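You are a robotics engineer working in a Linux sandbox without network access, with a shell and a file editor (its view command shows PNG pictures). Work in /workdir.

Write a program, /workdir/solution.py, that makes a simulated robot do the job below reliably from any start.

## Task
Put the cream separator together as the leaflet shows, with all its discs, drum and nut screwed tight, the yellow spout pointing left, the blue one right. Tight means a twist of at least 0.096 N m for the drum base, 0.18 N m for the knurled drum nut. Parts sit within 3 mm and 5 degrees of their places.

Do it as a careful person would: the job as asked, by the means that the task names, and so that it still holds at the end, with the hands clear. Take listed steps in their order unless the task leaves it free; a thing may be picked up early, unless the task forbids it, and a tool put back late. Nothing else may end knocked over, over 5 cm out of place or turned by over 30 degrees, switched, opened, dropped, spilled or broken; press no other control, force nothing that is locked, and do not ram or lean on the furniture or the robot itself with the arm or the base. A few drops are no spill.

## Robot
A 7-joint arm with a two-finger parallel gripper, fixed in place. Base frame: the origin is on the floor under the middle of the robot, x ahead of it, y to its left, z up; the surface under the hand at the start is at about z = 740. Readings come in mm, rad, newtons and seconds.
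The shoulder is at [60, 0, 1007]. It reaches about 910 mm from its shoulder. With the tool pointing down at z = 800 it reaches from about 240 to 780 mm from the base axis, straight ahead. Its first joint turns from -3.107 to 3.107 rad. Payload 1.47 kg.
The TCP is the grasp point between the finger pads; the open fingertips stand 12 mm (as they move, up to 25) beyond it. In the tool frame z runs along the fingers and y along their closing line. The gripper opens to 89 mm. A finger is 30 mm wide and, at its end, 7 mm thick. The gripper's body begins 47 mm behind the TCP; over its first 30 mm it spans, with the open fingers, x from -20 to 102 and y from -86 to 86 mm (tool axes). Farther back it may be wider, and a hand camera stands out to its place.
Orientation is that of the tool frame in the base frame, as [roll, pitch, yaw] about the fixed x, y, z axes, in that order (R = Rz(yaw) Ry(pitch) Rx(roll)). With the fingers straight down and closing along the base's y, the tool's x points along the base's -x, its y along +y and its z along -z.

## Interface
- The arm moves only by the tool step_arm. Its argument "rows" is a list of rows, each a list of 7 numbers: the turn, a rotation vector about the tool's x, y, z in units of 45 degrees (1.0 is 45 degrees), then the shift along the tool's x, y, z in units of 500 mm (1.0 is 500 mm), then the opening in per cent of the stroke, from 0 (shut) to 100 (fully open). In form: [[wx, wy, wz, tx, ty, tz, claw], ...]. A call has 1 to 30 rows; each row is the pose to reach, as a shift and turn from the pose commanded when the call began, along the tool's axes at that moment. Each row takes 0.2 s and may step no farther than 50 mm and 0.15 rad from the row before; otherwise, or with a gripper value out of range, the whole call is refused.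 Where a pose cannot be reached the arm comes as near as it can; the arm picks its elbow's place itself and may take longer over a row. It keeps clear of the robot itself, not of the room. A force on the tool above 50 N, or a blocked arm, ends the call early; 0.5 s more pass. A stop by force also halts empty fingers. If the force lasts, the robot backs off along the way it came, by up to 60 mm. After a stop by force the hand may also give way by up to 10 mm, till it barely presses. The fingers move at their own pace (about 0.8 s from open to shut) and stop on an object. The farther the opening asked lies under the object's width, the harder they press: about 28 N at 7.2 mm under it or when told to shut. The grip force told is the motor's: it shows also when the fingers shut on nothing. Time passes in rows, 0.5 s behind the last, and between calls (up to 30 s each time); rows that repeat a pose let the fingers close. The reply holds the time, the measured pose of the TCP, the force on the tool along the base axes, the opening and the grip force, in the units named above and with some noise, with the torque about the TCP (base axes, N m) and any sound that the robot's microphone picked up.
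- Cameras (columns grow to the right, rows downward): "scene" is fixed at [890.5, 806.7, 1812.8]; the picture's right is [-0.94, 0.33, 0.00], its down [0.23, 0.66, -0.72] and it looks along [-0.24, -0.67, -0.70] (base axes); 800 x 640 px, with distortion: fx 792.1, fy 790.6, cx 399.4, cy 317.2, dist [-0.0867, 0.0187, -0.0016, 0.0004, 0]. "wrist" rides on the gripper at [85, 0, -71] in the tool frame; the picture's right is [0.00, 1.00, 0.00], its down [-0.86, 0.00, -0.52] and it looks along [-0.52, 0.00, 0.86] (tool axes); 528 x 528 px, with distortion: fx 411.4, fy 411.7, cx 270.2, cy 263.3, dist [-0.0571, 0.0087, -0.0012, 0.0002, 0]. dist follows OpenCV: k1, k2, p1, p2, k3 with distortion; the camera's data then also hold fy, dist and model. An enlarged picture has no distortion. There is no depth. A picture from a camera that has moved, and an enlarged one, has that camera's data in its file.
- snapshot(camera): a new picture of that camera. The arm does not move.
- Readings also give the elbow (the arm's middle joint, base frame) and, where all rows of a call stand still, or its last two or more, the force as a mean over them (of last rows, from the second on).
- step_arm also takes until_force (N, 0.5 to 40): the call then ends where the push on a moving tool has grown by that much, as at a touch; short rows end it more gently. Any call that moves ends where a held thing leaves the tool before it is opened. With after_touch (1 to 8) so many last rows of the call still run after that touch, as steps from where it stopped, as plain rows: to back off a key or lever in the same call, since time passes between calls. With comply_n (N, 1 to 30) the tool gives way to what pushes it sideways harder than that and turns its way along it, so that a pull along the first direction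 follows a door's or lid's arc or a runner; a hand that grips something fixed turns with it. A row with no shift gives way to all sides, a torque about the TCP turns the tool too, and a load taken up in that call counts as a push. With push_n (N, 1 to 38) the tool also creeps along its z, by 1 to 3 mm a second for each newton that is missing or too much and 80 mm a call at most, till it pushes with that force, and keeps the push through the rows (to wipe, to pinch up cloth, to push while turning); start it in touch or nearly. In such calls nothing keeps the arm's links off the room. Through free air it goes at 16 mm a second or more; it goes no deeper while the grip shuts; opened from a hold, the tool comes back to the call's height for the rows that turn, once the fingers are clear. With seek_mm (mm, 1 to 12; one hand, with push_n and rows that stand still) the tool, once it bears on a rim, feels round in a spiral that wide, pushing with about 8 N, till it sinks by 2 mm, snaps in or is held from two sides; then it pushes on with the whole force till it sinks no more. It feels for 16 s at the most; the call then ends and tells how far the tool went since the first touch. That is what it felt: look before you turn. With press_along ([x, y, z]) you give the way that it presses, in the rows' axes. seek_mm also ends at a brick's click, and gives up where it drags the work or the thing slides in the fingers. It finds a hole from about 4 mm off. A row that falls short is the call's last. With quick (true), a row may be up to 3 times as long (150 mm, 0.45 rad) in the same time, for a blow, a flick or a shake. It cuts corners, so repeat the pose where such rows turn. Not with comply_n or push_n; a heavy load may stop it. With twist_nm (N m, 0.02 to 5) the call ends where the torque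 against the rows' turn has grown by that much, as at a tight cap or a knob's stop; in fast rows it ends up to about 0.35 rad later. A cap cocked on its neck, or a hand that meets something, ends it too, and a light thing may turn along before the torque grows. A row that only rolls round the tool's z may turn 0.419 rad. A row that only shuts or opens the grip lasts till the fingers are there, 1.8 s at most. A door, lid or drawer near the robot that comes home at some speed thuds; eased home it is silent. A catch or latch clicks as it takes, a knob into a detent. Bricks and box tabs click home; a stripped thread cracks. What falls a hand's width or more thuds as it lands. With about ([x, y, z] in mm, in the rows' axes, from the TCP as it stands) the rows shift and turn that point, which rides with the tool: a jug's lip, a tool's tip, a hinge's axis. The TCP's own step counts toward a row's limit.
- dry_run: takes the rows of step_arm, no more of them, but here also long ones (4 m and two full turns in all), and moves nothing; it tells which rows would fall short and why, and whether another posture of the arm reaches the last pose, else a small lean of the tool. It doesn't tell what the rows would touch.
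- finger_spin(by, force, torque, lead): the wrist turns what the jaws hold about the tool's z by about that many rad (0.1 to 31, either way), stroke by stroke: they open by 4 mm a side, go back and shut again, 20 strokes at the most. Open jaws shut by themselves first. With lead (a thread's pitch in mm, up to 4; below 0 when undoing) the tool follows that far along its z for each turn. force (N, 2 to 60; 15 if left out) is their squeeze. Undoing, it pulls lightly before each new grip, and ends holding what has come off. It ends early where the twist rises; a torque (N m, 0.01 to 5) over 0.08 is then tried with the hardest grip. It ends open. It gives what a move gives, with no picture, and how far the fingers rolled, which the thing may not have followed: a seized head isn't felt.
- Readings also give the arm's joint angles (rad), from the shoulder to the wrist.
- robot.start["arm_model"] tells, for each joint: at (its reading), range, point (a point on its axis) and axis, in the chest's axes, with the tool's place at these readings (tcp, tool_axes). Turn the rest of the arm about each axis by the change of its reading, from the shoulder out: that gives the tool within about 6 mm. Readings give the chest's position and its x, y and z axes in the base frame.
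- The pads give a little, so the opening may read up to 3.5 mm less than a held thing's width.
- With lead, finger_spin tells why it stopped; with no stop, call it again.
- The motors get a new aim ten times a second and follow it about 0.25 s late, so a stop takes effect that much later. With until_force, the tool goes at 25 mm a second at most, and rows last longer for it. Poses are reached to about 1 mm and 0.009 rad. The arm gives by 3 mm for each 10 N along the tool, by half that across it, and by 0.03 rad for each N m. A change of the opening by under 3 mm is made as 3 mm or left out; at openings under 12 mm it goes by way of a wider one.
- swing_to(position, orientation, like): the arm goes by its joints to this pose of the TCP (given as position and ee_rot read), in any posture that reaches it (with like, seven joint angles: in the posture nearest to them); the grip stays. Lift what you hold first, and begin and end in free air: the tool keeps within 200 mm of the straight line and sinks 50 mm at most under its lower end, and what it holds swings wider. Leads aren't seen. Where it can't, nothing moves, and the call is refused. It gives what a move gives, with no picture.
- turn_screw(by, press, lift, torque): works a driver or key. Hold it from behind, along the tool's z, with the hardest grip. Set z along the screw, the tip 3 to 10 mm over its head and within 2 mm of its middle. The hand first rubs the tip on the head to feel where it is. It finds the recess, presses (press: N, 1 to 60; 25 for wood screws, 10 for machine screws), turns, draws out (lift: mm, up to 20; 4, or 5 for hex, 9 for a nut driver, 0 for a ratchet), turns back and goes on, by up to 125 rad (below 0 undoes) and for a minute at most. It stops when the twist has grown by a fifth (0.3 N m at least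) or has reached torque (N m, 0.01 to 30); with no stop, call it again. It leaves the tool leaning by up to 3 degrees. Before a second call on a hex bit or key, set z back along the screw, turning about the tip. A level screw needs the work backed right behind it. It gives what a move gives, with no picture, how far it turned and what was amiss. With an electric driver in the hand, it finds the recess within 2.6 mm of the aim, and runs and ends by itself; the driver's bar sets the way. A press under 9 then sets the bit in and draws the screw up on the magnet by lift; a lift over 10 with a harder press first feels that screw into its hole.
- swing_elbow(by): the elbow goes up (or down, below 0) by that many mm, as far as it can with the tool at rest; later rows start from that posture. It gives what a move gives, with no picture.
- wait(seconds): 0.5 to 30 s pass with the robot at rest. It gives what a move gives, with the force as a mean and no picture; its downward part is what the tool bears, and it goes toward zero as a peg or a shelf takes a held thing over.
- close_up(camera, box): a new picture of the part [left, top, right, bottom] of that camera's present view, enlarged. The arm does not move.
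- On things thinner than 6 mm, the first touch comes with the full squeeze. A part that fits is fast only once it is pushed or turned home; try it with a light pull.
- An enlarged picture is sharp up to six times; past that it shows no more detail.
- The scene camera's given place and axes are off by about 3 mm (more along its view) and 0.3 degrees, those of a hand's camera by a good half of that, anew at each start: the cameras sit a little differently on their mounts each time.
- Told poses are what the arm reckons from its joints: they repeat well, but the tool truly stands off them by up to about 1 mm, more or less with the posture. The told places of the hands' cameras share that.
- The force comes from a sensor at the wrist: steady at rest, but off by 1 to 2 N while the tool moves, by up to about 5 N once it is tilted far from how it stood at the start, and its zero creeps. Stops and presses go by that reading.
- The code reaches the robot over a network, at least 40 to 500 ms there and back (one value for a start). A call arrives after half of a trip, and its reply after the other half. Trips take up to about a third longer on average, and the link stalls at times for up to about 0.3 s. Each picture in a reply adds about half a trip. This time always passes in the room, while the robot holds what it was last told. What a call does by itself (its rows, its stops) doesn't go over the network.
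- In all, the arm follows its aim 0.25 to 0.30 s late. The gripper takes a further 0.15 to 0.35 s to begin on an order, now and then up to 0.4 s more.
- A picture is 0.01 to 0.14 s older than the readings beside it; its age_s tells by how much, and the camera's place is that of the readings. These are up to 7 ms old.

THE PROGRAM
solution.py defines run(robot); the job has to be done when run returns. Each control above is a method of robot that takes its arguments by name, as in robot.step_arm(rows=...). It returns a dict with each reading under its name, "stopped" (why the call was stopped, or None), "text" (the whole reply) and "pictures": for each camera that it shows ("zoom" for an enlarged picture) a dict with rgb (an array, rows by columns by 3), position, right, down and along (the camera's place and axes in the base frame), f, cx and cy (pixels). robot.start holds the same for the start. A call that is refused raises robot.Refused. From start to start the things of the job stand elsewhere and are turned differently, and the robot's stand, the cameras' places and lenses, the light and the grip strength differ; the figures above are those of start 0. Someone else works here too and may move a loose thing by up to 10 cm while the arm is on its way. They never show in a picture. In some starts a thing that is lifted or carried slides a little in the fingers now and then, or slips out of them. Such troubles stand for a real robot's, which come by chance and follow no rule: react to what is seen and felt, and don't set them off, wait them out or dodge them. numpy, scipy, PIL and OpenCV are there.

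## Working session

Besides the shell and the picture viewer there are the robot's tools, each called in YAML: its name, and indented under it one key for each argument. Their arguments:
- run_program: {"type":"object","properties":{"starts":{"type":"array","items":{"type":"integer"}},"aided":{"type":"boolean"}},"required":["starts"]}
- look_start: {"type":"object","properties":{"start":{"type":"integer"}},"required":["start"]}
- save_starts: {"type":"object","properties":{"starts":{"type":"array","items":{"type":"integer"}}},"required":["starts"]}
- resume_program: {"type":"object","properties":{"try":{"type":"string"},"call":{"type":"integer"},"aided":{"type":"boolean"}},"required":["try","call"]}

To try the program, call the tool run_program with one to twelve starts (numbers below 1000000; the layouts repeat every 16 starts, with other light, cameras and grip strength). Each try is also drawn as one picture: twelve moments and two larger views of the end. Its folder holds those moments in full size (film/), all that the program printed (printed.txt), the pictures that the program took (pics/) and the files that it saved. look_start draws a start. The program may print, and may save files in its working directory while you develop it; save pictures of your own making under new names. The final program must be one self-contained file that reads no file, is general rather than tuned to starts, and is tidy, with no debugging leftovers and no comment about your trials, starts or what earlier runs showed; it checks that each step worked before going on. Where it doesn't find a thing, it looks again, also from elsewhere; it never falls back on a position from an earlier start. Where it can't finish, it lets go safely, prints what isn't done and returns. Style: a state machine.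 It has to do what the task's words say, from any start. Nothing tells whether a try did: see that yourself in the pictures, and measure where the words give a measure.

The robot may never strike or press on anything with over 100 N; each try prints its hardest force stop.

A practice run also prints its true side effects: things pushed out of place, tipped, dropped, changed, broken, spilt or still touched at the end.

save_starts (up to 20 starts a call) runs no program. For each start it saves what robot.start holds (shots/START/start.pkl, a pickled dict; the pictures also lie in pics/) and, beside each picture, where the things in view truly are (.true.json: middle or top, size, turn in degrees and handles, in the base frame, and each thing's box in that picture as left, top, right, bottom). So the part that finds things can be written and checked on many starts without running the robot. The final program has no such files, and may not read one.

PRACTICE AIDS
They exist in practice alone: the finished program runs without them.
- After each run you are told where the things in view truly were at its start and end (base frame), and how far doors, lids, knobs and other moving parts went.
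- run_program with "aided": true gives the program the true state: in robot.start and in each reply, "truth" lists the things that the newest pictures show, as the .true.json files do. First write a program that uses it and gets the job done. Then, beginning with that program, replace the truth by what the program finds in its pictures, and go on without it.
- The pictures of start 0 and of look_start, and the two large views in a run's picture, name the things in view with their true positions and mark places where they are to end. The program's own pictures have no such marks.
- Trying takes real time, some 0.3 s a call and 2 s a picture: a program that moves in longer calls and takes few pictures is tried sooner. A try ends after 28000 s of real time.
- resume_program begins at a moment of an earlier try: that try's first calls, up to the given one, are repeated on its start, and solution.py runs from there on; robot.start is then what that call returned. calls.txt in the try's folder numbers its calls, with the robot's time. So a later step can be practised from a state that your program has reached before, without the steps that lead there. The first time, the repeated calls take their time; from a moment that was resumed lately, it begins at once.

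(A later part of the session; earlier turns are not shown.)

```bash
cd /workdir && cat src/b_vision.py
```

```text
# ---------------------------------------------------------------- pictures

def ramp(values, zero, one):
    return np.clip((values - zero) / (one - zero), 0, 1)


def hues(image):
    """How far red outweighs green, and green blue."""
    logs = np.log(image + 10)
    return logs[..., 0] - logs[..., 1], logs[..., 1] - logs[..., 2]


def camera_pose(picture):
    axes = np.c_[picture["right"], picture["down"], picture["along"]]
    return pose(Rotation.from_matrix(axes).as_matrix(), picture["position"])


class View:
    """A picture of the hand camera, with the tool's pose and opening."""

    def __init__(self, picture, tool, mount, correction, gap):
        self.tool = tool
        self.told = tool @ mount
        self.camera = self.told @ correction
        self.fingers = finger_boxes(gap) + np.array([-1.0, 1.0])[:, None]
        self.focal = np.array([picture["f"], picture.get("fy", picture["f"])])
        self.centre = np.array([picture["cx"], picture["cy"]])
        self.lens = np.array(picture.get("dist", np.zeros(5)), float)
        self.image = cv2.GaussianBlur(picture["rgb"].astype(np.float32), (0, 0), 0.7)
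        self.size = np.array(self.image.shape[1::-1])
        self.colours = self._colours()
        self.edges = self._edges()

    def _colours(self):
        """How much each pixel has of each colour, with the table as the measure of the light."""
        warm, sunny = hues(self.image)
        table = (warm < -0.12) & (sunny > 0.08) & (sunny < 0.5)
        cast, usual = 0.0, 110.0
        if table.mean() > 0.02:
            cast = np.median((warm + sunny)[table])
            usual = max(85.0, np.median(self.image[table, 1]))
        balanced = np.minimum(self.image * np.exp(np.float32([-cast / 2, 0, cast / 2])), 238)
        warm, sunny = hues(balanced)
        value = balanced.max(2)
        glare = ramp(value, 190, 235)
        green = ramp(warm, -0.10, -0.17) * ramp(sunny, 0.08, 0.15) * ramp(sunny, 0.55, 0.45)
        dark = ramp(value / usual, 0.55, 0.35)
        plain = ramp(np.abs(warm + 0.03), 0.26, 0.12) * ramp(np.abs(sunny - 0.07), 0.26, 0.14)
        return {"table": green * ramp(value / usual, 0.25, 0.45),
                "dark": dark * ramp(np.abs(sunny - 0.1), 0.45, 0.3),
                "steel": plain * (1 - dark),
                "bright": plain * ramp(value / usual, 1.0, 1.3),
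                "red": ramp(warm, 0.25, 0.45) * ramp(sunny, 0.5, 0.35),
                "gold": ramp(sunny + 0.2 * glare, 0.36, 0.5) * ramp(warm, -0.15, -0.05),
                "wood": ramp(warm, 0.0, 0.07) * ramp(sunny, 0.1, 0.2),
                "blue": ramp(sunny, -0.05, -0.2),
                "other": 1 - green * ramp(value / usual, 0.25, 0.45)}

    def _edges(self):
        """Edge strength times the cosine and sine of twice its direction."""
        logs = np.log(self.image + 30)
        dx = cv2.Sobel(logs, cv2.CV_32F, 1, 0) / 8
        dy = cv2.Sobel(logs, cv2.CV_32F, 0, 1) / 8
        double = np.dstack([(dx * dx - dy * dy).sum(2), (2 * dx * dy).sum(2)])
        power = np.linalg.norm(double, axis=2, keepdims=True)
        return cv2.GaussianBlur(double / (power + 0.06 ** 2), (0, 0), 0.8)

    @property
    def eye(self):
        return self.camera[:3, 3]

    def middle(self, height):
        """The point at some height that shows in the middle of the picture."""
        along = self.camera[:3, 2]
        return self.eye + along * (height - self.eye[2]) / along[2]

    def project(self, points):
        seen = apply(inverse(self.camera), points)
        flat = np.clip(seen[..., :2] / np.maximum(seen[..., 2:], 1.0), -1.5, 1.5)
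        x, y = flat[..., 0], flat[..., 1]
        k1, k2, p1, p2, k3 = self.lens
        square = x * x + y * y
        scale = 1 + square * (k1 + square * (k2 + square * k3))
        bent = np.stack([x * scale + 2 * p1 * x * y + p2 * (square + 2 * x * x),
                         y * scale + p1 * (square + 2 * y * y) + 2 * p2 * x * y], -1)
        return bent * self.focal + self.centre

    def inside(self, pixels, border=3):
        return ((pixels > border) & (pixels < self.size - 1 - border)).all(-1)

    def sample(self, image, pixels):
        """An image's values at a two-dimensional array of pixels."""
        return cv2.remap(image, pixels.astype(np.float32), None, cv2.INTER_LINEAR,
                         borderMode=cv2.BORDER_REPLICATE)

    def open_area(self):
        """The pixels that the fingers leave free."""
        area = np.ones(self.size[::-1], np.float32)
        for low, high in self.fingers:
            corners = apply(self.tool, list(itertools.product(*zip(low, high))))
            cv2.fillConvexPoly(area, cv2.convexHull(self.project(corners).astype(np.int32)), 0)
        return cv2.erode(area, np.ones((9, 9)), borderValue=0)

    def shows(self, points, things):
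        """Which points are in the picture, hidden neither by the fingers nor by things."""
        shown = self.inside(self.project(points))
        to_tool = inverse(self.tool)
        local = apply(to_tool, points)
        rays = apply(to_tool, self.eye) - local
        for low, high in self.fingers:
            enter, leave = ray_spans(local, rays, low, high)
            shown &= (enter > leave) | (leave < 0)
        for shape, place in things:
            for solid in shape.solids:
                to_solid = inverse(place @ solid.place)
                shown[shown] = ~solid.hides(apply(to_solid, points[shown]),
                                            apply(to_solid, self.eye))
        return shown

    def outline(self, shape, place, others):
        """The visible outline: points, their pixels, the normals in the picture,
        and the share of the outline that nothing else hides."""
        spacing = max(2.0, 4.0 * norm(place[:3, 3] - self.eye) / self.focal[0])
        points, tangents = [], []
        for solid in shape.solids:
            frame = place @ solid.place
            local, along = solid.outline(apply(inverse(frame), self.eye), spacing)
            points.append(apply(frame, local))
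            tangents.append(along @ frame[:3, :3].T)
        for start, end in (apply(place, line) for line in shape.lines):
            points.append(np.linspace(start, end, 20))
            tangents.append(np.tile(unit(end - start), (20, 1)))
        points, tangents = np.vstack(points), np.vstack(tangents)
        own = np.ones(len(points), bool)
        for solid in shape.solids:
            to_solid = inverse(place @ solid.place)
            own &= ~solid.hides(apply(to_solid, points), apply(to_solid, self.eye))
        points, tangents = points[own], tangents[own]
        shown = self.shows(points, others)
        points, tangents = points[shown], tangents[shown]
        pixels = self.project(points)
        along = unit(self.project(points + 0.2 * tangents) - pixels)
        return points, pixels, along[:, ::-1] * [1, -1], shown.mean()

    def unexplained(self, colour, things):
        """A copy with only the edges by a colour that no known thing accounts for, blurred."""
        weights = cv2.dilate(self.colours[colour], np.ones((5, 5))) * self.open_area()
        for thing in things:
            for pixel in self.outline(*thing, things)[1].astype(int):
                cv2.circle(weights, pixel.tolist(), 3, 0, -1)
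        rest = copy.copy(self)
        rest.edges = cv2.GaussianBlur(self.edges * weights[..., None], (0, 0), 1.7)
        return rest

    def edge_offsets(self, pixels, normals, window):
        """How far along each normal the likeliest edge lies, and its strength (0 to 1)."""
        steps = np.arange(-window - 1, window + 1.01, 0.5)
        line = pixels[:, None] + steps[:, None] * normals[:, None]
        side = (normals[:, ::-1] * [1, -1])[:, None]
        values = sum(self.sample(self.image, line + k * side) for k in (-1, 0, 1)) / 3
        slope = np.linalg.norm(values[:, 2:] - values[:, :-2], axis=2)
        before, here, after = slope[:, :-2], slope[:, 1:-1], slope[:, 2:]
        contrast = here / (values[:, 2:-2].mean(2) + 30)
        strength = contrast ** 2 / (contrast ** 2 + 0.06 ** 2)
        strength *= (here >= before) & (here > after)
        best = np.argmax(strength * np.exp(-0.8 * (steps[2:-2] / window) ** 2), 1)
        pick = np.arange(len(best)), best
        bend = np.minimum(before[pick] - 2 * here[pick] + after[pick], -1e-6)
        between = np.clip(0.5 * (before[pick] - after[pick]) / bend, -1, 1)
        return steps[2:-2][best] + 0.5 * between, strength[pick]

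    def colour_match(self, shape, place, others):
        """The share of the visible surface that has the part's colour."""
        solid = shape.solids[0]
        points, normals = solid.surface(max(3.0, solid.radius / 6))
        points, normals = apply(place, points + 0.3 * normals), normals @ place[:3, :3].T
        facing = (unit(self.eye - points) * normals).sum(1)
        points, facing = points[facing > 0.2], facing[facing > 0.2]
        shown = self.shows(points, [(shape, place), *others])
        if not shown.any():
            return 0.0
        match = self.sample(self.colours[solid.colour], self.project(points[shown])[None])[0]
        return float(np.average(match, weights=facing[shown]))


# ---------------------------------------------------------------- fitting outlines

class Fit:
    """A part's pose.  support: the share of its outline that lies on edges;
    shown: the share that was in sight; matches: the edge points that it rests on."""

    def __init__(self, shape, place, support=0.0, shown=0.0, matches=()):
        self.shape, self.place = shape, place
        self.support, self.shown, self.matches = support, shown, matches

    @property
    def thing(self):
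        return self.shape, self.place

    @property
    def good(self):
        return self.support > 0.5 and self.shown > 0.15


def slide(view, shape, place, shifts, others=()):
    """The best of the shifted poses by edge direction alone: (score, pose)."""
    points, _, normals, _ = view.outline(shape, place, others)
    if len(points) < 15:
        return 0.0, place
    keep = slice(None, None, len(points) // 150 + 1)
    points, normals = points[keep], normals[keep]
    double = np.c_[normals[:, 0] ** 2 - normals[:, 1] ** 2, 2 * normals[:, 0] * normals[:, 1]]
    pixels = view.project(points + shifts[:, None])
    scores = ((view.sample(view.edges, pixels) * double).sum(2) * view.inside(pixels)).mean(1)
    return float(scores.max()), shifted(place, shifts[scores.argmax()])


def grid(reach, step, heights=(0,)):
    """Level shifts out to a distance, at each of some heights."""
    ticks = np.arange(-int(reach / step), int(reach / step) + 1) * step
    return np.array([(x, y, z) for x in ticks for y in ticks for z in heights
                     if math.hypot(x, y) <= reach], float)


def refine(views, shape, place, loose, others=()):
    """Fits a part's outline to the edges in some views.  loose tells how far the
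    pose may be off: three shifts and three turns, in base axes."""
    total, fit = np.zeros(6), Fit(shape, place)
    for window in (5.0, 4.0, 3.0, 2.0, 2.0):
        normal, pull = np.eye(6), -total / np.maximum(loose, 1e-9)
        hits, shares, matches = [], [], []
        for view in views:
            points, pixels, normals, share = view.outline(shape, place, others)
            if len(points) < 15:
                continue
            offsets, strength = view.edge_offsets(pixels, normals, window)
            slope = np.stack([((view.project(points + 0.1 * axis) - pixels) * normals).sum(1)
                              for axis in np.eye(3)], 1) / 0.1
            rates = np.c_[slope, np.cross(points - place[:3, 3], slope)] * loose
            weights = strength / (1 + (offsets / (0.35 * window)) ** 2)
            weights *= min(1.0, 40 / len(points)) / 0.5 ** 2
            normal += rates.T @ (rates * weights[:, None])
            pull += rates.T @ (weights * offsets)
            hits.append(strength * ramp(np.abs(offsets), 1.8, 0.9))
            shares.append(share)
            matches.append((view, apply(inverse(place), points),
                            pixels + offsets[:, None] * normals, normals, weights))
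        if not hits:
            break
        step = np.linalg.solve(normal, pull) * loose
        total += step
        place = shifted(turned(place, step[3:], place[:3, 3]), step[:3])
        fit = Fit(shape, place, float(np.concatenate(hits).mean()), max(shares), matches)
    return fit


def locate(view, shape, place, shifts, loose, others=()):
    """Looks for a part among shifted poses and fits it there."""
    return refine([view], shape, slide(view, shape, place, shifts, others)[1], loose, others)


def spread(shift, height, tilt, yaw=0.0):
    return np.array([shift, shift, height, tilt, tilt, yaw])


def likely_spots(view, marks, table, count):
    """Where on the table the colours of a view suggest that a part stands."""
    cell, area = 2.0, view.open_area()
    ticks = np.arange(-1, 1, cell / (0.9 * (view.eye[2] - table) + 60))
    x, y = np.meshgrid(*(view.middle(table)[k] + ticks * len(ticks) * cell / 2 for k in (0, 1)))
    score = np.ones(x.shape, np.float32)
    for inner, outer, height, colour in marks:
        pixels = view.project(np.dstack([x, y, 0 * x + table + height]))
        offsets = np.arange(-int(outer / cell) - 1, int(outer / cell) + 2) * cell
        radius = np.hypot(*np.meshgrid(offsets, offsets))
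        kernel = (ramp(radius, inner - 1, inner + 1) * ramp(radius, outer + 1, outer - 1))
        kernel = (kernel / kernel.sum()).astype(np.float32)
        seen = view.sample(area, pixels)
        match = cv2.filter2D(view.sample(view.colours[colour], pixels) * seen, -1, kernel)
        score *= np.clip(match / np.maximum(cv2.filter2D(seen, -1, kernel), 0.7), 0.02, 1)
    score **= 1 / len(marks)
    peaks = np.argwhere((score >= cv2.dilate(score, np.ones((15, 15)))) & (score > 0.3))
    peaks = sorted(map(tuple, peaks), key=lambda peak: -score[peak])[:count]
    return [(float(score[peak]), np.array([x[peak], y[peak], table])) for peak in peaks]


def spun(view, shape, poses, shifts, others):
    """The best of some poses, each with its best shift."""
    return max((slide(view, shape, place, shifts, others) for place in poses),
               key=lambda scored: scored[0])[1]


def aim_pipe(view, shape, place, others):
    """A spout's pose turned to where its pipe shows, or None if it shows nowhere."""
    pipe = shape.pipe
    tracks = apply(pipe.place, [(0, side, along) for side in (0, -17, 17)
                                for along in np.linspace(10, pipe.top - 4, 16)])
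    poses = [place @ pose(rot(yaw * UP)) for yaw in np.radians(np.arange(0, 360, 2))]
    points = np.array([apply(spout_pose, tracks) for spout_pose in poses])
    shown = view.shows(points.reshape(-1, 3), [(shape.body, place), *others])
    colour = view.sample(view.colours[pipe.colour], view.project(points))
    spine, left, right = np.split(colour * shown.reshape(colour.shape), 3, axis=1)
    scores = (spine * (1 - np.minimum(left, right))).mean(1)
    best = sum(np.roll(scores, shift) / (3 + abs(shift)) for shift in range(-4, 5)).argmax()
    if scores[best] < 0.4:
        return None
    poses = [poses[best] @ pose(rot(yaw * UP)) for yaw in np.radians(np.arange(-6, 7))]
    return spun(view, shape, poses, grid(1.5, 0.5), others)


def prop_up(view, fit, others):
    """The better of a fit on the table and one with the part propped up on something."""
    shape, place = fit.thing
    poses = [raised(place, 4), raised(place, 8)]
    for tilt, yaw in itertools.product((0.07, 0.15, 0.3), np.radians(np.arange(0, 360, 45))):
        poses.append(turned(place, tilt * level(yaw + math.pi / 2),
                            place[:3, 3] + shape.radius * level(yaw)))
    propped = refine([view], shape, spun(view, shape, poses, grid(9, 1.0), others),
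                     spread(3, 2, 0.05, 0.1 * shape.keyed), others)
    return propped if propped.support > max(0.65, fit.support + 0.12) else fit


def looseness(shape, place):
    """How far the pose of a part at rest may be off."""
    if lean(place) > 1:
        return spread(3, 1, 0.04, 0.1)
    height, play, tilt = shape.stand
    if lean(place) > 0.03 or place[2, 3] > TABLE + height + 6:
        play, tilt = max(play, 2), max(tilt, 0.04)
    return spread(3, play, tilt, 0.1 * shape.keyed)


def standing_fits(view, shape, table, others):
    """Scored fits of a part that stands on the table."""
    for mark, spot in likely_spots(view, shape.marks, table, 10 if shape is DISC else 3):
        if mark < 0.45:
            continue
        place = pose(None, spot + shape.stand[0] * UP)
        place = slide(view, shape.body, place, grid(7 + shape.top / 8, 1.5), others)[1]
        if shape.pipe:
            place = aim_pipe(view, shape, place, others)
        elif shape.keyed:
            place = spun(view, shape, [place @ pose(rot(yaw * UP))
                                       for yaw in np.radians(np.arange(0, 90, 3))],
                         grid(0, 1), others)
        if place is None:
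            continue
        fit = refine([view], shape, place, looseness(shape, place), others)
        colour = view.colour_match(shape, fit.place, others)
        if fit.support > 0.5 and fit.shown > 0.45 and colour > 0.4:
            yield fit.support * (mark * colour * fit.shown) ** 0.5, fit


def on_table(view, fit, others):
    """Whether the table shows on most sides of a lying part."""
    middle = apply(fit.place, 0.4 * fit.shape.top * UP) - fit.shape.rolls[0][0] * UP
    radius = max(0.7 * fit.shape.top, 1.7 * fit.shape.radius)
    ring = middle + radius * np.array([level(angle) for angle in range(44)])
    ring = ring[view.shows(ring, others)]
    if len(ring) < 9:
        return False
    return view.sample(view.colours["table"], view.project(ring)[None]).mean() > 0.6


def lying_fits(view, shape, table, others):
    """Scored fits of a part that lies on its side."""
    spots = [spot for _, spot in likely_spots(
        view, [(0, 16, 20, "other"), (0, 16, 20, shape.solids[0].colour), (60, 80, 0, "table")],
        table, 30)]
    spots = [spot for spot in spots
             if view.shows(spot[None] + 15 * UP, others)[0]
             and all(norm(spot[:2] - place[:2, 3]) > other.radius + 8 for other, place in others)]
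    for spot in spots[:4]:
        place = spun(view, shape, [shape.lying(spot, yaw)
                                   for yaw in np.radians(np.arange(0, 360, 10))],
                     grid(45, 2.5), others)
        fit = refine([view], shape, place, looseness(shape, place), others)
        colour = view.colour_match(shape, fit.place, others)
        if fit.support > 0.48 and fit.shown > 0.6 and colour > 0.6 and on_table(view, fit, others):
            yield fit.support * (colour * fit.shown) ** 0.5, fit


def detect(views, wanted, table, fixed, finder=standing_fits):
    """The parts that some views show on the table.  wanted tells how many of each
    shape there can be; fixed are things whose places are known."""
    scored = [found for view in views for shape in wanted
              for found in finder(view, shape, table, fixed)]
    scored.sort(key=lambda found: -found[0] - 0.3 * (found[1].shape.radius > 60))
    things = []
    for _, fit in scored:
        known = [*fixed, *things]
        if sum(shape is fit.shape for shape, _ in things) >= wanted[fit.shape]:
            continue
        if any(apart(place, fit.place) < 0.8 * (shape.radius + fit.shape.radius)
               for shape, place in known if lean(fit.place) < 1):
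            continue
        joint = refine(views, *fit.thing, looseness(*fit.thing), known)
        if (fit.matches[0][0].outline(*fit.thing, known)[3] > 0.4
                and (joint.good or lean(fit.place) < 1)):
            things.append(joint.thing)
    return things


def find_fallen(views, shape, table, others):
    """A part that has come to rest on or against other things, from two views of the spot."""
    for view, second in (views, views[::-1]):
        rest, shifts = view.unexplained(shape.solids[0].colour, others), grid(180, 5)
        guesses = sorted((slide(rest, shape.body, place, shifts)
                          for place in shape.body.tumbled(view.middle(table))),
                         key=lambda guess: -guess[0])
        best, loose = Fit(shape, None, 0.55), spread(3, 5, 0.1)
        for _, place in guesses[:30]:
            place = locate(view, shape.body, place, grid(4, 1), loose, others).place
            depths = np.arange(-20, 21)[:, None] * unit(view.eye - place[:3, 3])
            place = slide(second, shape.body, place, depths, others)[1]
            fit = refine(views, shape.body, place, loose, others)
            if (fit.support > best.support and fit.shown > 0.6
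                    and view.colour_match(shape, fit.place, others) > 0.55):
                best = fit
        place = best.place
        if place is not None and shape.pipe:
            place = aim_pipe(view, shape, place, others)
        if place is not None:
            return [(shape, place)]
    return []


def calibrate(fits, rim_height):
    """The camera's error on its mount and the housing's pose, from fits of the housing
    in many views and the height at which the fingers touched its rim."""
    first = fits[0].place
    start = pose(rot(heading(first[:3, 0]) * UP),
                 [*first[:2, 3], rim_height - HOUSING.top])
    matches = [match for fit in fits for match in fit.matches]
    loose = np.r_[2, 2, 2, 0.004, 0.004, 0.004, 5, 5, 0.2, 0.05, np.full(3 * len(matches), 0.3)]

    def unpack(scaled):
        values = scaled * loose
        housing = shifted(start @ pose(rot(values[9] * UP)), values[6:9])
        return pose(rot(values[3:6]), values[:3]), housing, values[10:].reshape(-1, 3)

    def errors(scaled):
        correction, housing, sags = unpack(scaled)
        parts = [scaled]
        for (view, points, pixels, normals, weights), sag in zip(matches, sags):
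            view.camera = view.told @ correction
            misses = view.project(apply(housing, points) + sag) - pixels
            parts.append((misses * normals).sum(1) * np.sqrt(weights))
        return np.concatenate(parts)

    return unpack(least_squares(errors, np.zeros(len(loose))).x)[:2]
```

```bash
cd /workdir && cat src/c_arm.py; cat dev.py; cat l.sh
```

```text
# ---------------------------------------------------------------- the arm

SHOULDER = np.array([60.0, 0.0, 1007.0])
BALL = unit(box_points([((-1, -1, -1), (1, 1, 0))], 0.4))


class Setback(Exception):
    """A step did not work and has to be tried again."""


def tool_pose(readings):
    return pose(Rotation.from_euler("xyz", readings["ee_rot"]).as_matrix(), readings["position"])


def azimuth(point):
    return heading(point - SHOULDER)


def around(radius, way, height):
    """A point at a radius and azimuth from the first joint."""
    return SHOULDER * [1, 1, 0] + radius * level(way) + height * UP


def bearing(tool):
    """A tool pose as radius, azimuth, height, swivel from that azimuth, and tilt vector."""
    way, yaw = azimuth(tool[:3, 3]), heading(tool[:3, 1]) + math.pi / 2
    return np.r_[norm(tool[:2, 3] - SHOULDER[:2]), way, tool[2, 3], wrap(yaw - way),
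                 rotvec(downward(yaw).T @ tool[:3, :3])]


def from_bearing(values):
    return pose(downward(values[1] + values[3]) @ rot(values[4:]), around(*values[:3]))


def headroom(tool):
    """How far the tool can rise before the arm is stretched out."""
    lifts = np.arange(-300, 600, 5.0)
    behind = tool[:3, 3] - 247 * tool[:3, 2] - SHOULDER + lifts[:, None] * UP
    along = behind @ tool[:3, 2]
    across = np.linalg.norm(np.cross(behind, tool[:3, 2]), axis=1)
    return lifts[np.hypot(along, across - 76) < 638].max(initial=lifts[0])


def paced(leg, stride):
    """Poses along a leg, a row apart, that start and stop gently."""
    steps = [inverse(one) @ other for one, other in zip(leg, leg[1:])]
    effort = np.cumsum([0] + [max(norm(step[:3, 3]) / stride, norm(rotvec(step[:3, :3])) / 0.13,
                                  1e-6) for step in steps])
    if effort[-1] < 0.15:
        return [leg[-1]]
    counts = np.arange(1, int(effort[-1]) + 4)
    speeds = np.minimum(3, np.minimum(counts, counts[::-1]))
    marks = np.interp(np.cumsum(speeds) / speeds.sum() * effort[-1], effort, range(len(leg)))
    indices = np.minimum(marks.astype(int), len(steps) - 1)
    return [between(leg[index], leg[index + 1], mark - index)
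            for index, mark in zip(indices, marks)]


class Linkage:
    """The arm's joints: what they reach, and where the links then are."""

    def __init__(self, start):
        model = start["arm_model"]
        self.angles = np.array(model["at"])
        self.low, self.high = np.array(model["range"]).T
        self.points = np.array(model["point"]) + start["chest position"]
        self.axes = unit(np.array(model["axis"]))
        self.tool = tool_pose(start)

    def forward(self, joints):
        """The tool's pose, and a point and the direction of each joint's axis."""
        frame, points, axes = pose(), [], []
        for point, axis, angle in zip(self.points, self.axes, joints - self.angles):
            points.append(apply(frame, point))
            axes.append(frame[:3, :3] @ axis)
            turn = rot(axis * angle)
            frame = frame @ pose(turn, point - turn @ point)
        return frame @ self.tool, np.array(points), np.array(axes)

    def solve(self, tool, joints=None):
        """Joint angles for a pose with the elbow up, and whether they reach it."""
        if joints is None:
            _, way, _, swivel = bearing(tool)[:4]
            joints = np.array([way, 0.2, 0, 1.6, 0, 1.3, -swivel])
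        ease = np.array([1, 1, 0.2, 1, 1, 1, 1])
        for _ in range(25):
            reached, points, axes = self.forward(joints)
            error = np.r_[(tool[:3, 3] - reached[:3, 3]) / 300,
                          rotvec(tool[:3, :3] @ reached[:3, :3].T)]
            if norm(error) < 0.004:
                return joints, True
            rates = np.vstack([np.cross(axes, reached[:3, 3] - points).T / 300, axes.T]) * ease
            step = rates.T @ np.linalg.solve(rates @ rates.T + 1e-3 * np.eye(6), error) * ease
            joints = np.clip(joints + step * min(1, 0.4 / np.abs(step).max()), self.low, self.high)
        return joints, False

    def links(self, joints):
        """Points on the underside of the wrist and forearm."""
        tool, points, _ = self.forward(joints)
        elbow, wrist = points[3], points[5]
        balls = [(apply(tool, [0, 0, -250]), 50), (wrist, 68),
                 *((middle, 55) for middle in np.linspace(wrist, elbow, 6)[1:4])]
        return np.vstack([middle + radius * BALL for middle, radius in balls])


class Arm:
    """Moves the tool through poses, works the fingers and takes pictures.

    tool: the measured pose, which scatters about the commanded one.
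    goal: the pose last asked for, or where the tool was stopped.
    aim: the best guess at the commanded pose, from which the rows count.
    """

    def __init__(self, robot):
        self.robot = robot
        self.linkage = Linkage(robot.start)
        self.read(robot.start)
        self.opening = self.gap
        self.mount = inverse(self.tool) @ camera_pose(robot.start["pictures"]["wrist"])
        self.correction = pose()

    def read(self, reply, goal=None):
        """Takes in the readings; returns why the call was stopped, if it was."""
        self.tool = tool_pose(reply)
        self.joints = np.array(reply["joint angles"])
        self.gap = reply["finger_gap"]
        if goal is None or reply["stopped"] or differ(goal, self.tool, 2.0, 0.02):
            self.goal, self.aim, self.readings = self.tool, self.tool, 1
        else:
            self.readings = min(self.readings + 1, 6)
            self.goal, self.aim = goal, between(goal, self.tool, 1 / self.readings)
        return reply["stopped"] or ""

    def look(self):
        reply = self.robot.wait(seconds=0.5)
        self.tool, self.gap = tool_pose(reply), reply["finger_gap"]
        picture = self.robot.snapshot(camera="wrist")["pictures"]["wrist"]
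        return View(picture, self.tool, self.mount, self.correction, self.gap)

    def rows(self, poses):
        rows, turn = [], np.zeros(3)
        for target in poses:
            step = inverse(self.aim) @ target
            least = rotvec(step[:3, :3])
            turn = min((least, least - 2 * math.pi * unit(least)),
                       key=lambda option: norm(option - turn))
            rows.append([*turn / (math.pi / 4), *step[:3, 3] / 500,
                         min(100, 100 * self.opening / STROKE)])
        return np.array(rows).tolist()

    def step(self, poses, **options):
        """One call through some poses; tells whether it ended at a touch."""
        reply = self.robot.step_arm(rows=self.rows(poses), **options)
        stopped = self.read(reply, None if "comply_n" in options else poses[-1])
        touched = "until_force" in options and "force" in stopped
        if stopped and not touched:
            raise Setback(stopped)
        return touched

    def reaches(self, legs):
        """Whether the arm can follow some legs from where it is."""
        poses = [target for leg in legs for target in leg[1:]]
        ends = np.cumsum([len(leg) - 1 for leg in legs]) - 1
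        picks = np.union1d(np.linspace(0, ends[-1], 30 - len(ends)).astype(int), ends)
        try:
            reply = self.robot.dry_run(rows=self.rows([poses[pick] for pick in picks]))
        except self.robot.Refused:
            return False
        return not reply.get("would fall short")

    def follow(self, legs, stride=42.0):
        """Runs along legs, each a list of poses, and comes to rest."""
        poses = [target for leg in legs for target in paced(leg, stride)]
        poses += poses[-1:]
        while poses:
            count = 1
            while count < min(30, len(poses)) and not differ(self.aim, poses[count], math.inf, 2.4):
                count += 1
            self.step(poses[:count])
            if differ(self.tool, poses[count - 1], 20.0, 0.1):
                raise Setback("the arm fell short of its aim")
            poses = poses[count:]
            if poses:
                poses[:1] = paced([self.aim, poses[0]], stride)

    def move(self, target, stride=42.0):
        self.follow([[self.aim, target]], stride)

    def settle(self, target):
        """Goes to a pose nearby, as closely as the arm can."""
        for _ in range(2):
            self.move(target, 20.0)
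            if not differ(self.tool, target, 0.9, 0.009):
                return

    def rise(self, height, stride=20.0):
        """Goes straight up, as far as the arm reaches."""
        self.move(raised(self.goal, np.clip(headroom(self.goal), 0, height)), stride)

    def lower(self, height, force, stride=5.0, **options):
        """Lowers the tool to a height, unless it touches first; tells whether it did."""
        drop = self.goal[2, 3] - height
        count = int(np.clip(drop / stride + 1, 1, 30))
        return self.step([raised(self.goal, -drop * (row + 1) / count) for row in range(count)],
                         until_force=force, **options)

    def grip(self, opening):
        self.opening = opening
        self.step([self.aim] * 3)

    def spin(self, **options):
        """Turns what is between the fingers; tells whether the twist was reached."""
        stopped = self.read(self.robot.finger_spin(**options))
        self.opening = self.gap
        return "torque asked" in stopped

    def swing(self, tool):
        """Goes to a pose in free air by the joints, elbow up; tells whether it could."""
        try:
            self.read(self.robot.swing_to(
                position=tool[:3, 3].tolist(), like=self.linkage.solve(tool)[0].tolist(),
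                orientation=Rotation.from_matrix(tool[:3, :3]).as_euler("xyz").tolist()))
        except self.robot.Refused:
            return False
        return True

    @property
    def wound_up(self):
        """Whether the elbow has strayed far from its plain place."""
        swing, _, upper_arm, _, forearm, bend, _ = self.joints
        aside = wrap(swing - azimuth(apply(self.tool, [0, 0, -200])))
        return abs(aside) > 0.9 or abs(upper_arm) > 1.1 or abs(forearm) > 2.2 or bend < 0.1


# ---------------------------------------------------------------- keeping clear

def tool_points(gap):
    """Points on the hand and its fingers, in the tool frame."""
    return np.vstack([HAND_POINTS, box_points(finger_boxes(gap), 6.0)])


def arch(heights):
    """The lowest line over some heights that sags nowhere."""
    heights = np.array(heights)
    for _ in range(len(heights) ** 2):
        heights[1:-1] = np.maximum(heights[1:-1], (heights[:-2] + heights[2:]) / 2)
    return heights


class Room:
    """What stands on the table, as maps of heights grown by several margins."""

    CELL, HALF = 2.5, 1100.0
    CROWDING = {26: 0.0, 16: 0.5, 9: 1.5, 4: 4.0, 1: 9.0}

    def __init__(self, linkage, things, backdrop=None):
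        """backdrop: a pose beyond which, along its x, the leaflet and the wall may rise."""
        self.linkage = linkage
        ticks = np.arange(-self.HALF, self.HALF, self.CELL, dtype=np.float32)
        heights = np.zeros((len(ticks), len(ticks)), np.float32)
        if backdrop is not None:
            heights += np.maximum(0, 1.5 * np.add.outer(
                *((ticks - backdrop[k, 3]) * backdrop[k, 0] for k in (0, 1))))
        for shape, place in things:
            points = apply(place, shape.cloud)
            np.maximum.at(heights, self.cells(points), points[:, 2] - TABLE)
        self.maps = {}
        for margin in self.CROWDING:
            size = 2 * round(margin / self.CELL) + 1
            grown = cv2.dilate(heights, cv2.getStructuringElement(cv2.MORPH_ELLIPSE, (size, size)))
            self.maps[margin] = np.where(grown > 0, TABLE + grown + 0.7 * margin, -np.inf)

    def cells(self, points):
        inside = np.clip(points[:, :2] + self.HALF, 0, 2 * self.HALF - self.CELL)
        return tuple((inside / self.CELL).round().astype(int).T)

    def lift(self, points, margin):
        """How far some points must rise to clear everything by a margin."""
        return float((self.maps[margin][self.cells(points)] - points[:, 2]).max())

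    def strain(self, tool, carried):
        """How awkward a pose is for the arm and the points that the tool carries."""
        swivel = abs(bearing(tool)[3])
        if headroom(tool) < 30 or swivel > 2.75:
            return math.inf
        joints, reached = self.linkage.solve(tool)
        links = self.linkage.links(joints)
        lowest = min(links[:, 2].min(), apply(tool, HAND_POINTS)[:, 2].min())
        if not reached or joints[5] < 0.3 or lowest < TABLE + 12:
            return math.inf
        points = np.vstack([apply(tool, carried), links])
        crowding = min((cost for margin, cost in self.CROWDING.items()
                        if self.lift(points, margin) <= 0), default=math.inf)
        elbow, twist, bend, roll = joints[3:]
        return (crowding + 0.2 * (abs(twist) + abs(roll) + swivel) + 6 * max(0, abs(roll) - 2.5)
                + 5 * max(0, 0.55 - bend) + 5 * max(0, elbow - 2.6) + 3 * max(0, 1.0 - elbow))

    def routes(self, start, goal, carried, may_tilt=True):
        """Ways to a goal, each as legs that go up, over everything and down."""
        first, last = bearing(start), bearing(goal)
        drawn_in = [np.r_[min(end[0], 540), end[1:]] for end in (first, last)]
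        upright = [np.r_[end[:4], 0.2 * end[4:]] for end in drawn_in]
        for stops in ([], drawn_in, upright) if may_tilt else ([], drawn_in):
            track, gone = [first], [0.0]
            for one, other in zip([first, *stops], [*stops, last]):
                change = np.abs(other - one)
                length = max(math.hypot(change[0], change[1] * max(one[0], other[0])),
                             200 * (change[3] + norm(change[4:])))
                count = int(length / 25) + 2
                track += list(np.linspace(one, other, count)[1:])
                gone += list(np.linspace(0, length, count)[1:] + gone[-1])
            floors = TABLE + np.minimum(145, 1.5 * (gone[-1] - np.array(gone)))
            poses = self.overhead([from_bearing(values) for values in track], floors, carried)
            if poses:
                yield [[start, poses[0]], poses, [poses[-1], goal]]

    def overhead(self, poses, floors, carried):
        """The poses raised till they clear things and floors, as far as the arm reaches.
        None if that is not far enough, or if the wrist would pass through its dead centre."""
        joints, wanted, needed = None, [], []
        for tool, floor in zip(poses, floors):
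            joints = self.linkage.solve(tool, joints)[0]
            points = np.vstack([apply(tool, carried), self.linkage.links(joints)])
            lowest = points[:, 2].min()
            wanted.append(max(0, self.lift(points, 26), floor - lowest))
            needed.append(max(self.lift(points, 9), TABLE - lowest))
        heights = np.array([tool[2, 3] for tool in poses])
        lifts = np.minimum(arch(heights + wanted) - heights, [headroom(tool) for tool in poses])
        if (lifts < needed).any():
            return None
        poses, joints, bends = [raised(tool, lift) for tool, lift in zip(poses, lifts)], None, []
        for tool in poses:
            joints = self.linkage.solve(tool, joints)[0]
            bends.append(joints[5])
        return poses if min(bends) >= min(0.35, bends[0] - 0.1, bends[-1] - 0.1) else None


# ---- DEV SPY
import pickle, time, functools
np.set_printoptions(precision=1, suppress=True, linewidth=200)
_out = open('out.txt', 'w'); _log = []; _S = dict(clock=0, n=0, truth=None, job=None)
_TN = {'rubber ring':'rubber ring','disc cone':'disc cone','steel disc':'separator disc','brass disc':'brass disc','drum cover':'drum cover','blue spout':'milk spout','yellow spout':'cream spout','float chamber':'float chamber','float':'float','bowl':'separator bowl','milk tap':'milk tap','drum base':'drum base','drum nut':'knurled drum nut'}
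def say(*a): print('%5.0f' % _S['clock'], *a, file=_out, flush=True)
class _Spy:
    def __init__(s, r): s.r = r; s.start = r.start; s.Refused = r.Refused
    def __getattr__(s, name):
        f = getattr(s.r, name)
        def g(**kw):
            _S['n'] += 1
            r = f(**kw)
            _S['clock'] = r.get('clock', _S['clock'])
            if name == 'snapshot':
                _S['truth'] = r.get('truth'); _S['pic'] = r['pictures'].get('wrist')
            if name == 'dry_run' and r.get('would fall short'): say('   dry', r['would fall short'][:110])
            if name == 'finger_spin': say('   spin', r['position'], r.get('fingers rolled'), r['stopped'], r['finger_gap'])
            if name == 'swing_to': say('   swing', r['joint angles'])
            if 'sound' in r.get('text', ''): say('   SOUND', [l for l in r['text'].split('\n') if 'sound' in l])
            if name == 'step_arm' and any('out of reach' in k for k in r): say('   OUT OF REACH', r['joint angles'])
            if 'contact_force' in r: _S['F'] = np.array(r['contact_force'])
            return r
        return g
def _wrap(cls, name, after):
    f = getattr(cls, name)
    @functools.wraps(f)
    def g(self, *a, **k):
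        r = f(self, *a, **k); after(self, r, a, k); return r
    setattr(cls, name, g)
def _looked(arm, view, a, k):
    j = _S['job']; view.number = _S['n']
    _log.append(dict(n=_S['n'], pic={x: y for x, y in _S['pic'].items() if x != 'rgb'}, gap=arm.gap, tool=arm.tool, mount=arm.mount, corr=arm.correction, state=_S.get('state'), step=len(STEPS) - len(j.steps), place=j.place, hold=j.hold, held=j.held, truth=_S['truth'], q=arm.joints,
                     stack=[(s.name, p) for s, p in j.stack], loose=[(s.name, p) for s, p in j.loose]))
    pickle.dump(_log, open('log.pkl', 'wb'))
_wrap(Arm, 'look', _looked)
def _lowered(arm, touched, a, k):
    j = _S['job']
    z = (arm.tool @ inverse(j.hold))[2, 3] - j.housing[2, 3] if j.hold is not None else arm.tool[2, 3]
    say('   lower', 'TOUCH' if touched else 'free', 'z %.1f' % z, 'F', _S['F'])
_wrap(Arm, 'lower', _lowered)
_res = open('res.txt', 'w')
def _stepped(arm, r, a, k):
    m = a[0][-1]; print(_S['n'], len(a[0]), list(k), np.round(arm.tool[:3, 3] - m[:3, 3], 2).tolist(), np.round(1000 * rotvec(arm.tool[:3, :3] @ m[:3, :3].T)).tolist(), file=_res, flush=True)
_wrap(Arm, 'step', _stepped)
_wrap(Arm, 'grip', lambda arm, r, a, k: say('   grip', a, arm.gap))
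_wrap(Job, 'stack_shift', lambda j, r, a, k: say('   stack shift', r))
def _planned(j, hold, a, k):
    b = bearing(j.place @ hold); say('   plan r %.0f swivel %.2f tilt %.2f' % (b[0], b[3], b[5]))
_wrap(Job, 'plan', _planned)
_wrap(Job, 'take_stock', lambda j, r, a, k: say('   stock', len(j.loose), 'of', len(j.steps)))
_refine = refine
def refine(views, shape, place, loose, others=()):
    fit = _refine(views, shape, place, loose, others)
    if _S.get('state') in ('search', 'survey') or (_S.get('state') == 'calibrate' and shape is not HOUSING): return fit
    j = _S['job']; t = ''
    ref = place
    if _S['state'] == 'check': ref = j.seat()
    elif j.held and shape is j.step.shape: ref = views[0].tool @ inverse(j.hold)
    elif shape is j.step.shape and j.place is not None: ref = j.place
    T = [x for x in _S['truth'] or [] if x['name'] == _TN.get(shape.name)]
    if T and not shape.keyed:
        c = apply(fit.place, shape.top / 2 * UP); x = min(T, key=lambda x: norm(np.array(x['centre']) - c)); t = 'true %s tilt %s' % (np.array(x['centre']) - c, x['tilt'])
    say('   fit #%d %s%s s%.2f v%.2f d%s lean %.1f rot %.1f' % (views[0].number, shape.name.split()[-1], '*' * (len(views) - 1), fit.support, fit.shown, fit.place[:3, 3] - ref[:3, 3], math.degrees(lean(fit.place)), math.degrees(norm(rotvec(fit.place[:3, :3] @ ref[:3, :3].T)))), t)
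    return fit
_calibrate = calibrate
def calibrate(fits, h):
    c, p = _calibrate(fits, h); say('   calib rim %.1f' % h, c[:3, 3], rotvec(c[:3, :3]) * 1000, 'housing', p[:3, 3], 'yaw %.1f' % math.degrees(heading(p[:3, 0]))); return c, p
def _state(name):
    f = getattr(Job, name)
    @functools.wraps(f)
    def g(self):
        _S['state'] = name
        if name == 'choose' and len(STEPS) - len(self.steps) >= STOP_AT: return None
        say(name.upper(), self.step.shape.name, '#%d' % _S['n'], 'q', self.arm.joints if name in ('choose', 'recover') else '')
        try: return f(self)
        except Exception as e:
            say('!!', type(e).__name__, e); raise
    setattr(Job, name, g)
for _n in STATES.split(): _state(_n)
def run(robot):
    j = _S['job'] = Job(_Spy(robot)); j.run(); say('END')
if 'RESUME' in globals():
    def run(robot):
        r, n, state, until = RESUME; spy = _Spy(robot); now = robot.start
        spy.start = pickle.load(open('/workdir/shots/%s/start.pkl' % r.split('start')[1], 'rb'))
        j = _S['job'] = Job(spy); spy.start = now; _S['n'] = n
        L = pickle.load(open('/workdir/runs/%s/log.pkl' % r, 'rb')); l = min((x for x in L if x['n'] >= n), key=lambda x: x['n'])
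        SH = {s.shape.name: s.shape for s in STEPS}; SH['housing'] = HOUSING
        j.stack = [(SH[a], p) for a, p in l['stack']]; j.loose = [(SH[a], p) for a, p in l['loose']]; j.steps = STEPS[l['step']:]
        j.place, j.hold, j.held = l['place'], l['hold'], l['held']; j.arm.correction = l['corr']
        from PIL import Image; import glob, os
        F = sorted(glob.glob('/workdir/runs/%s/pics/*_wrist.png' % r), key=lambda f: int(os.path.basename(f).split('_')[0])); F = F[len(F) - len(L):]
        j.overview = [View(dict(x['pic'], rgb=np.array(Image.open(f).convert('RGB'))), x['tool'], x['mount'], l['corr'], x['gap']) for x, f in zip(L[:6], F)]
        j.take_stock([]); j.arm.read(spy.wait(seconds=0.5)); j.arm.opening = 0.0 if j.held else j.arm.gap
        global STOP_AT; STOP_AT = until
        j.survey = getattr(j, state); j.run(); say('END')
#!/bin/sh
# sh l.sh RUN FROM TO  (times in s)
awk -v a=${2:-0} -v b=${3:-99999} '$1>=a && $1<=b' runs/$1*/out.txt | grep -v "CHOOSE\|WEIGH_UP\|^ *[0-9]* TAKE" | sed 's/  */ /g; s/ q $//; s/\[ /[/g; s/the twist at.*for/TIGHT/' | awk '{k=$0; sub(/^ ?[0-9]+ /,"",k); if (k!=p) print; p=k}' | cut -c1-${4:-130}
```

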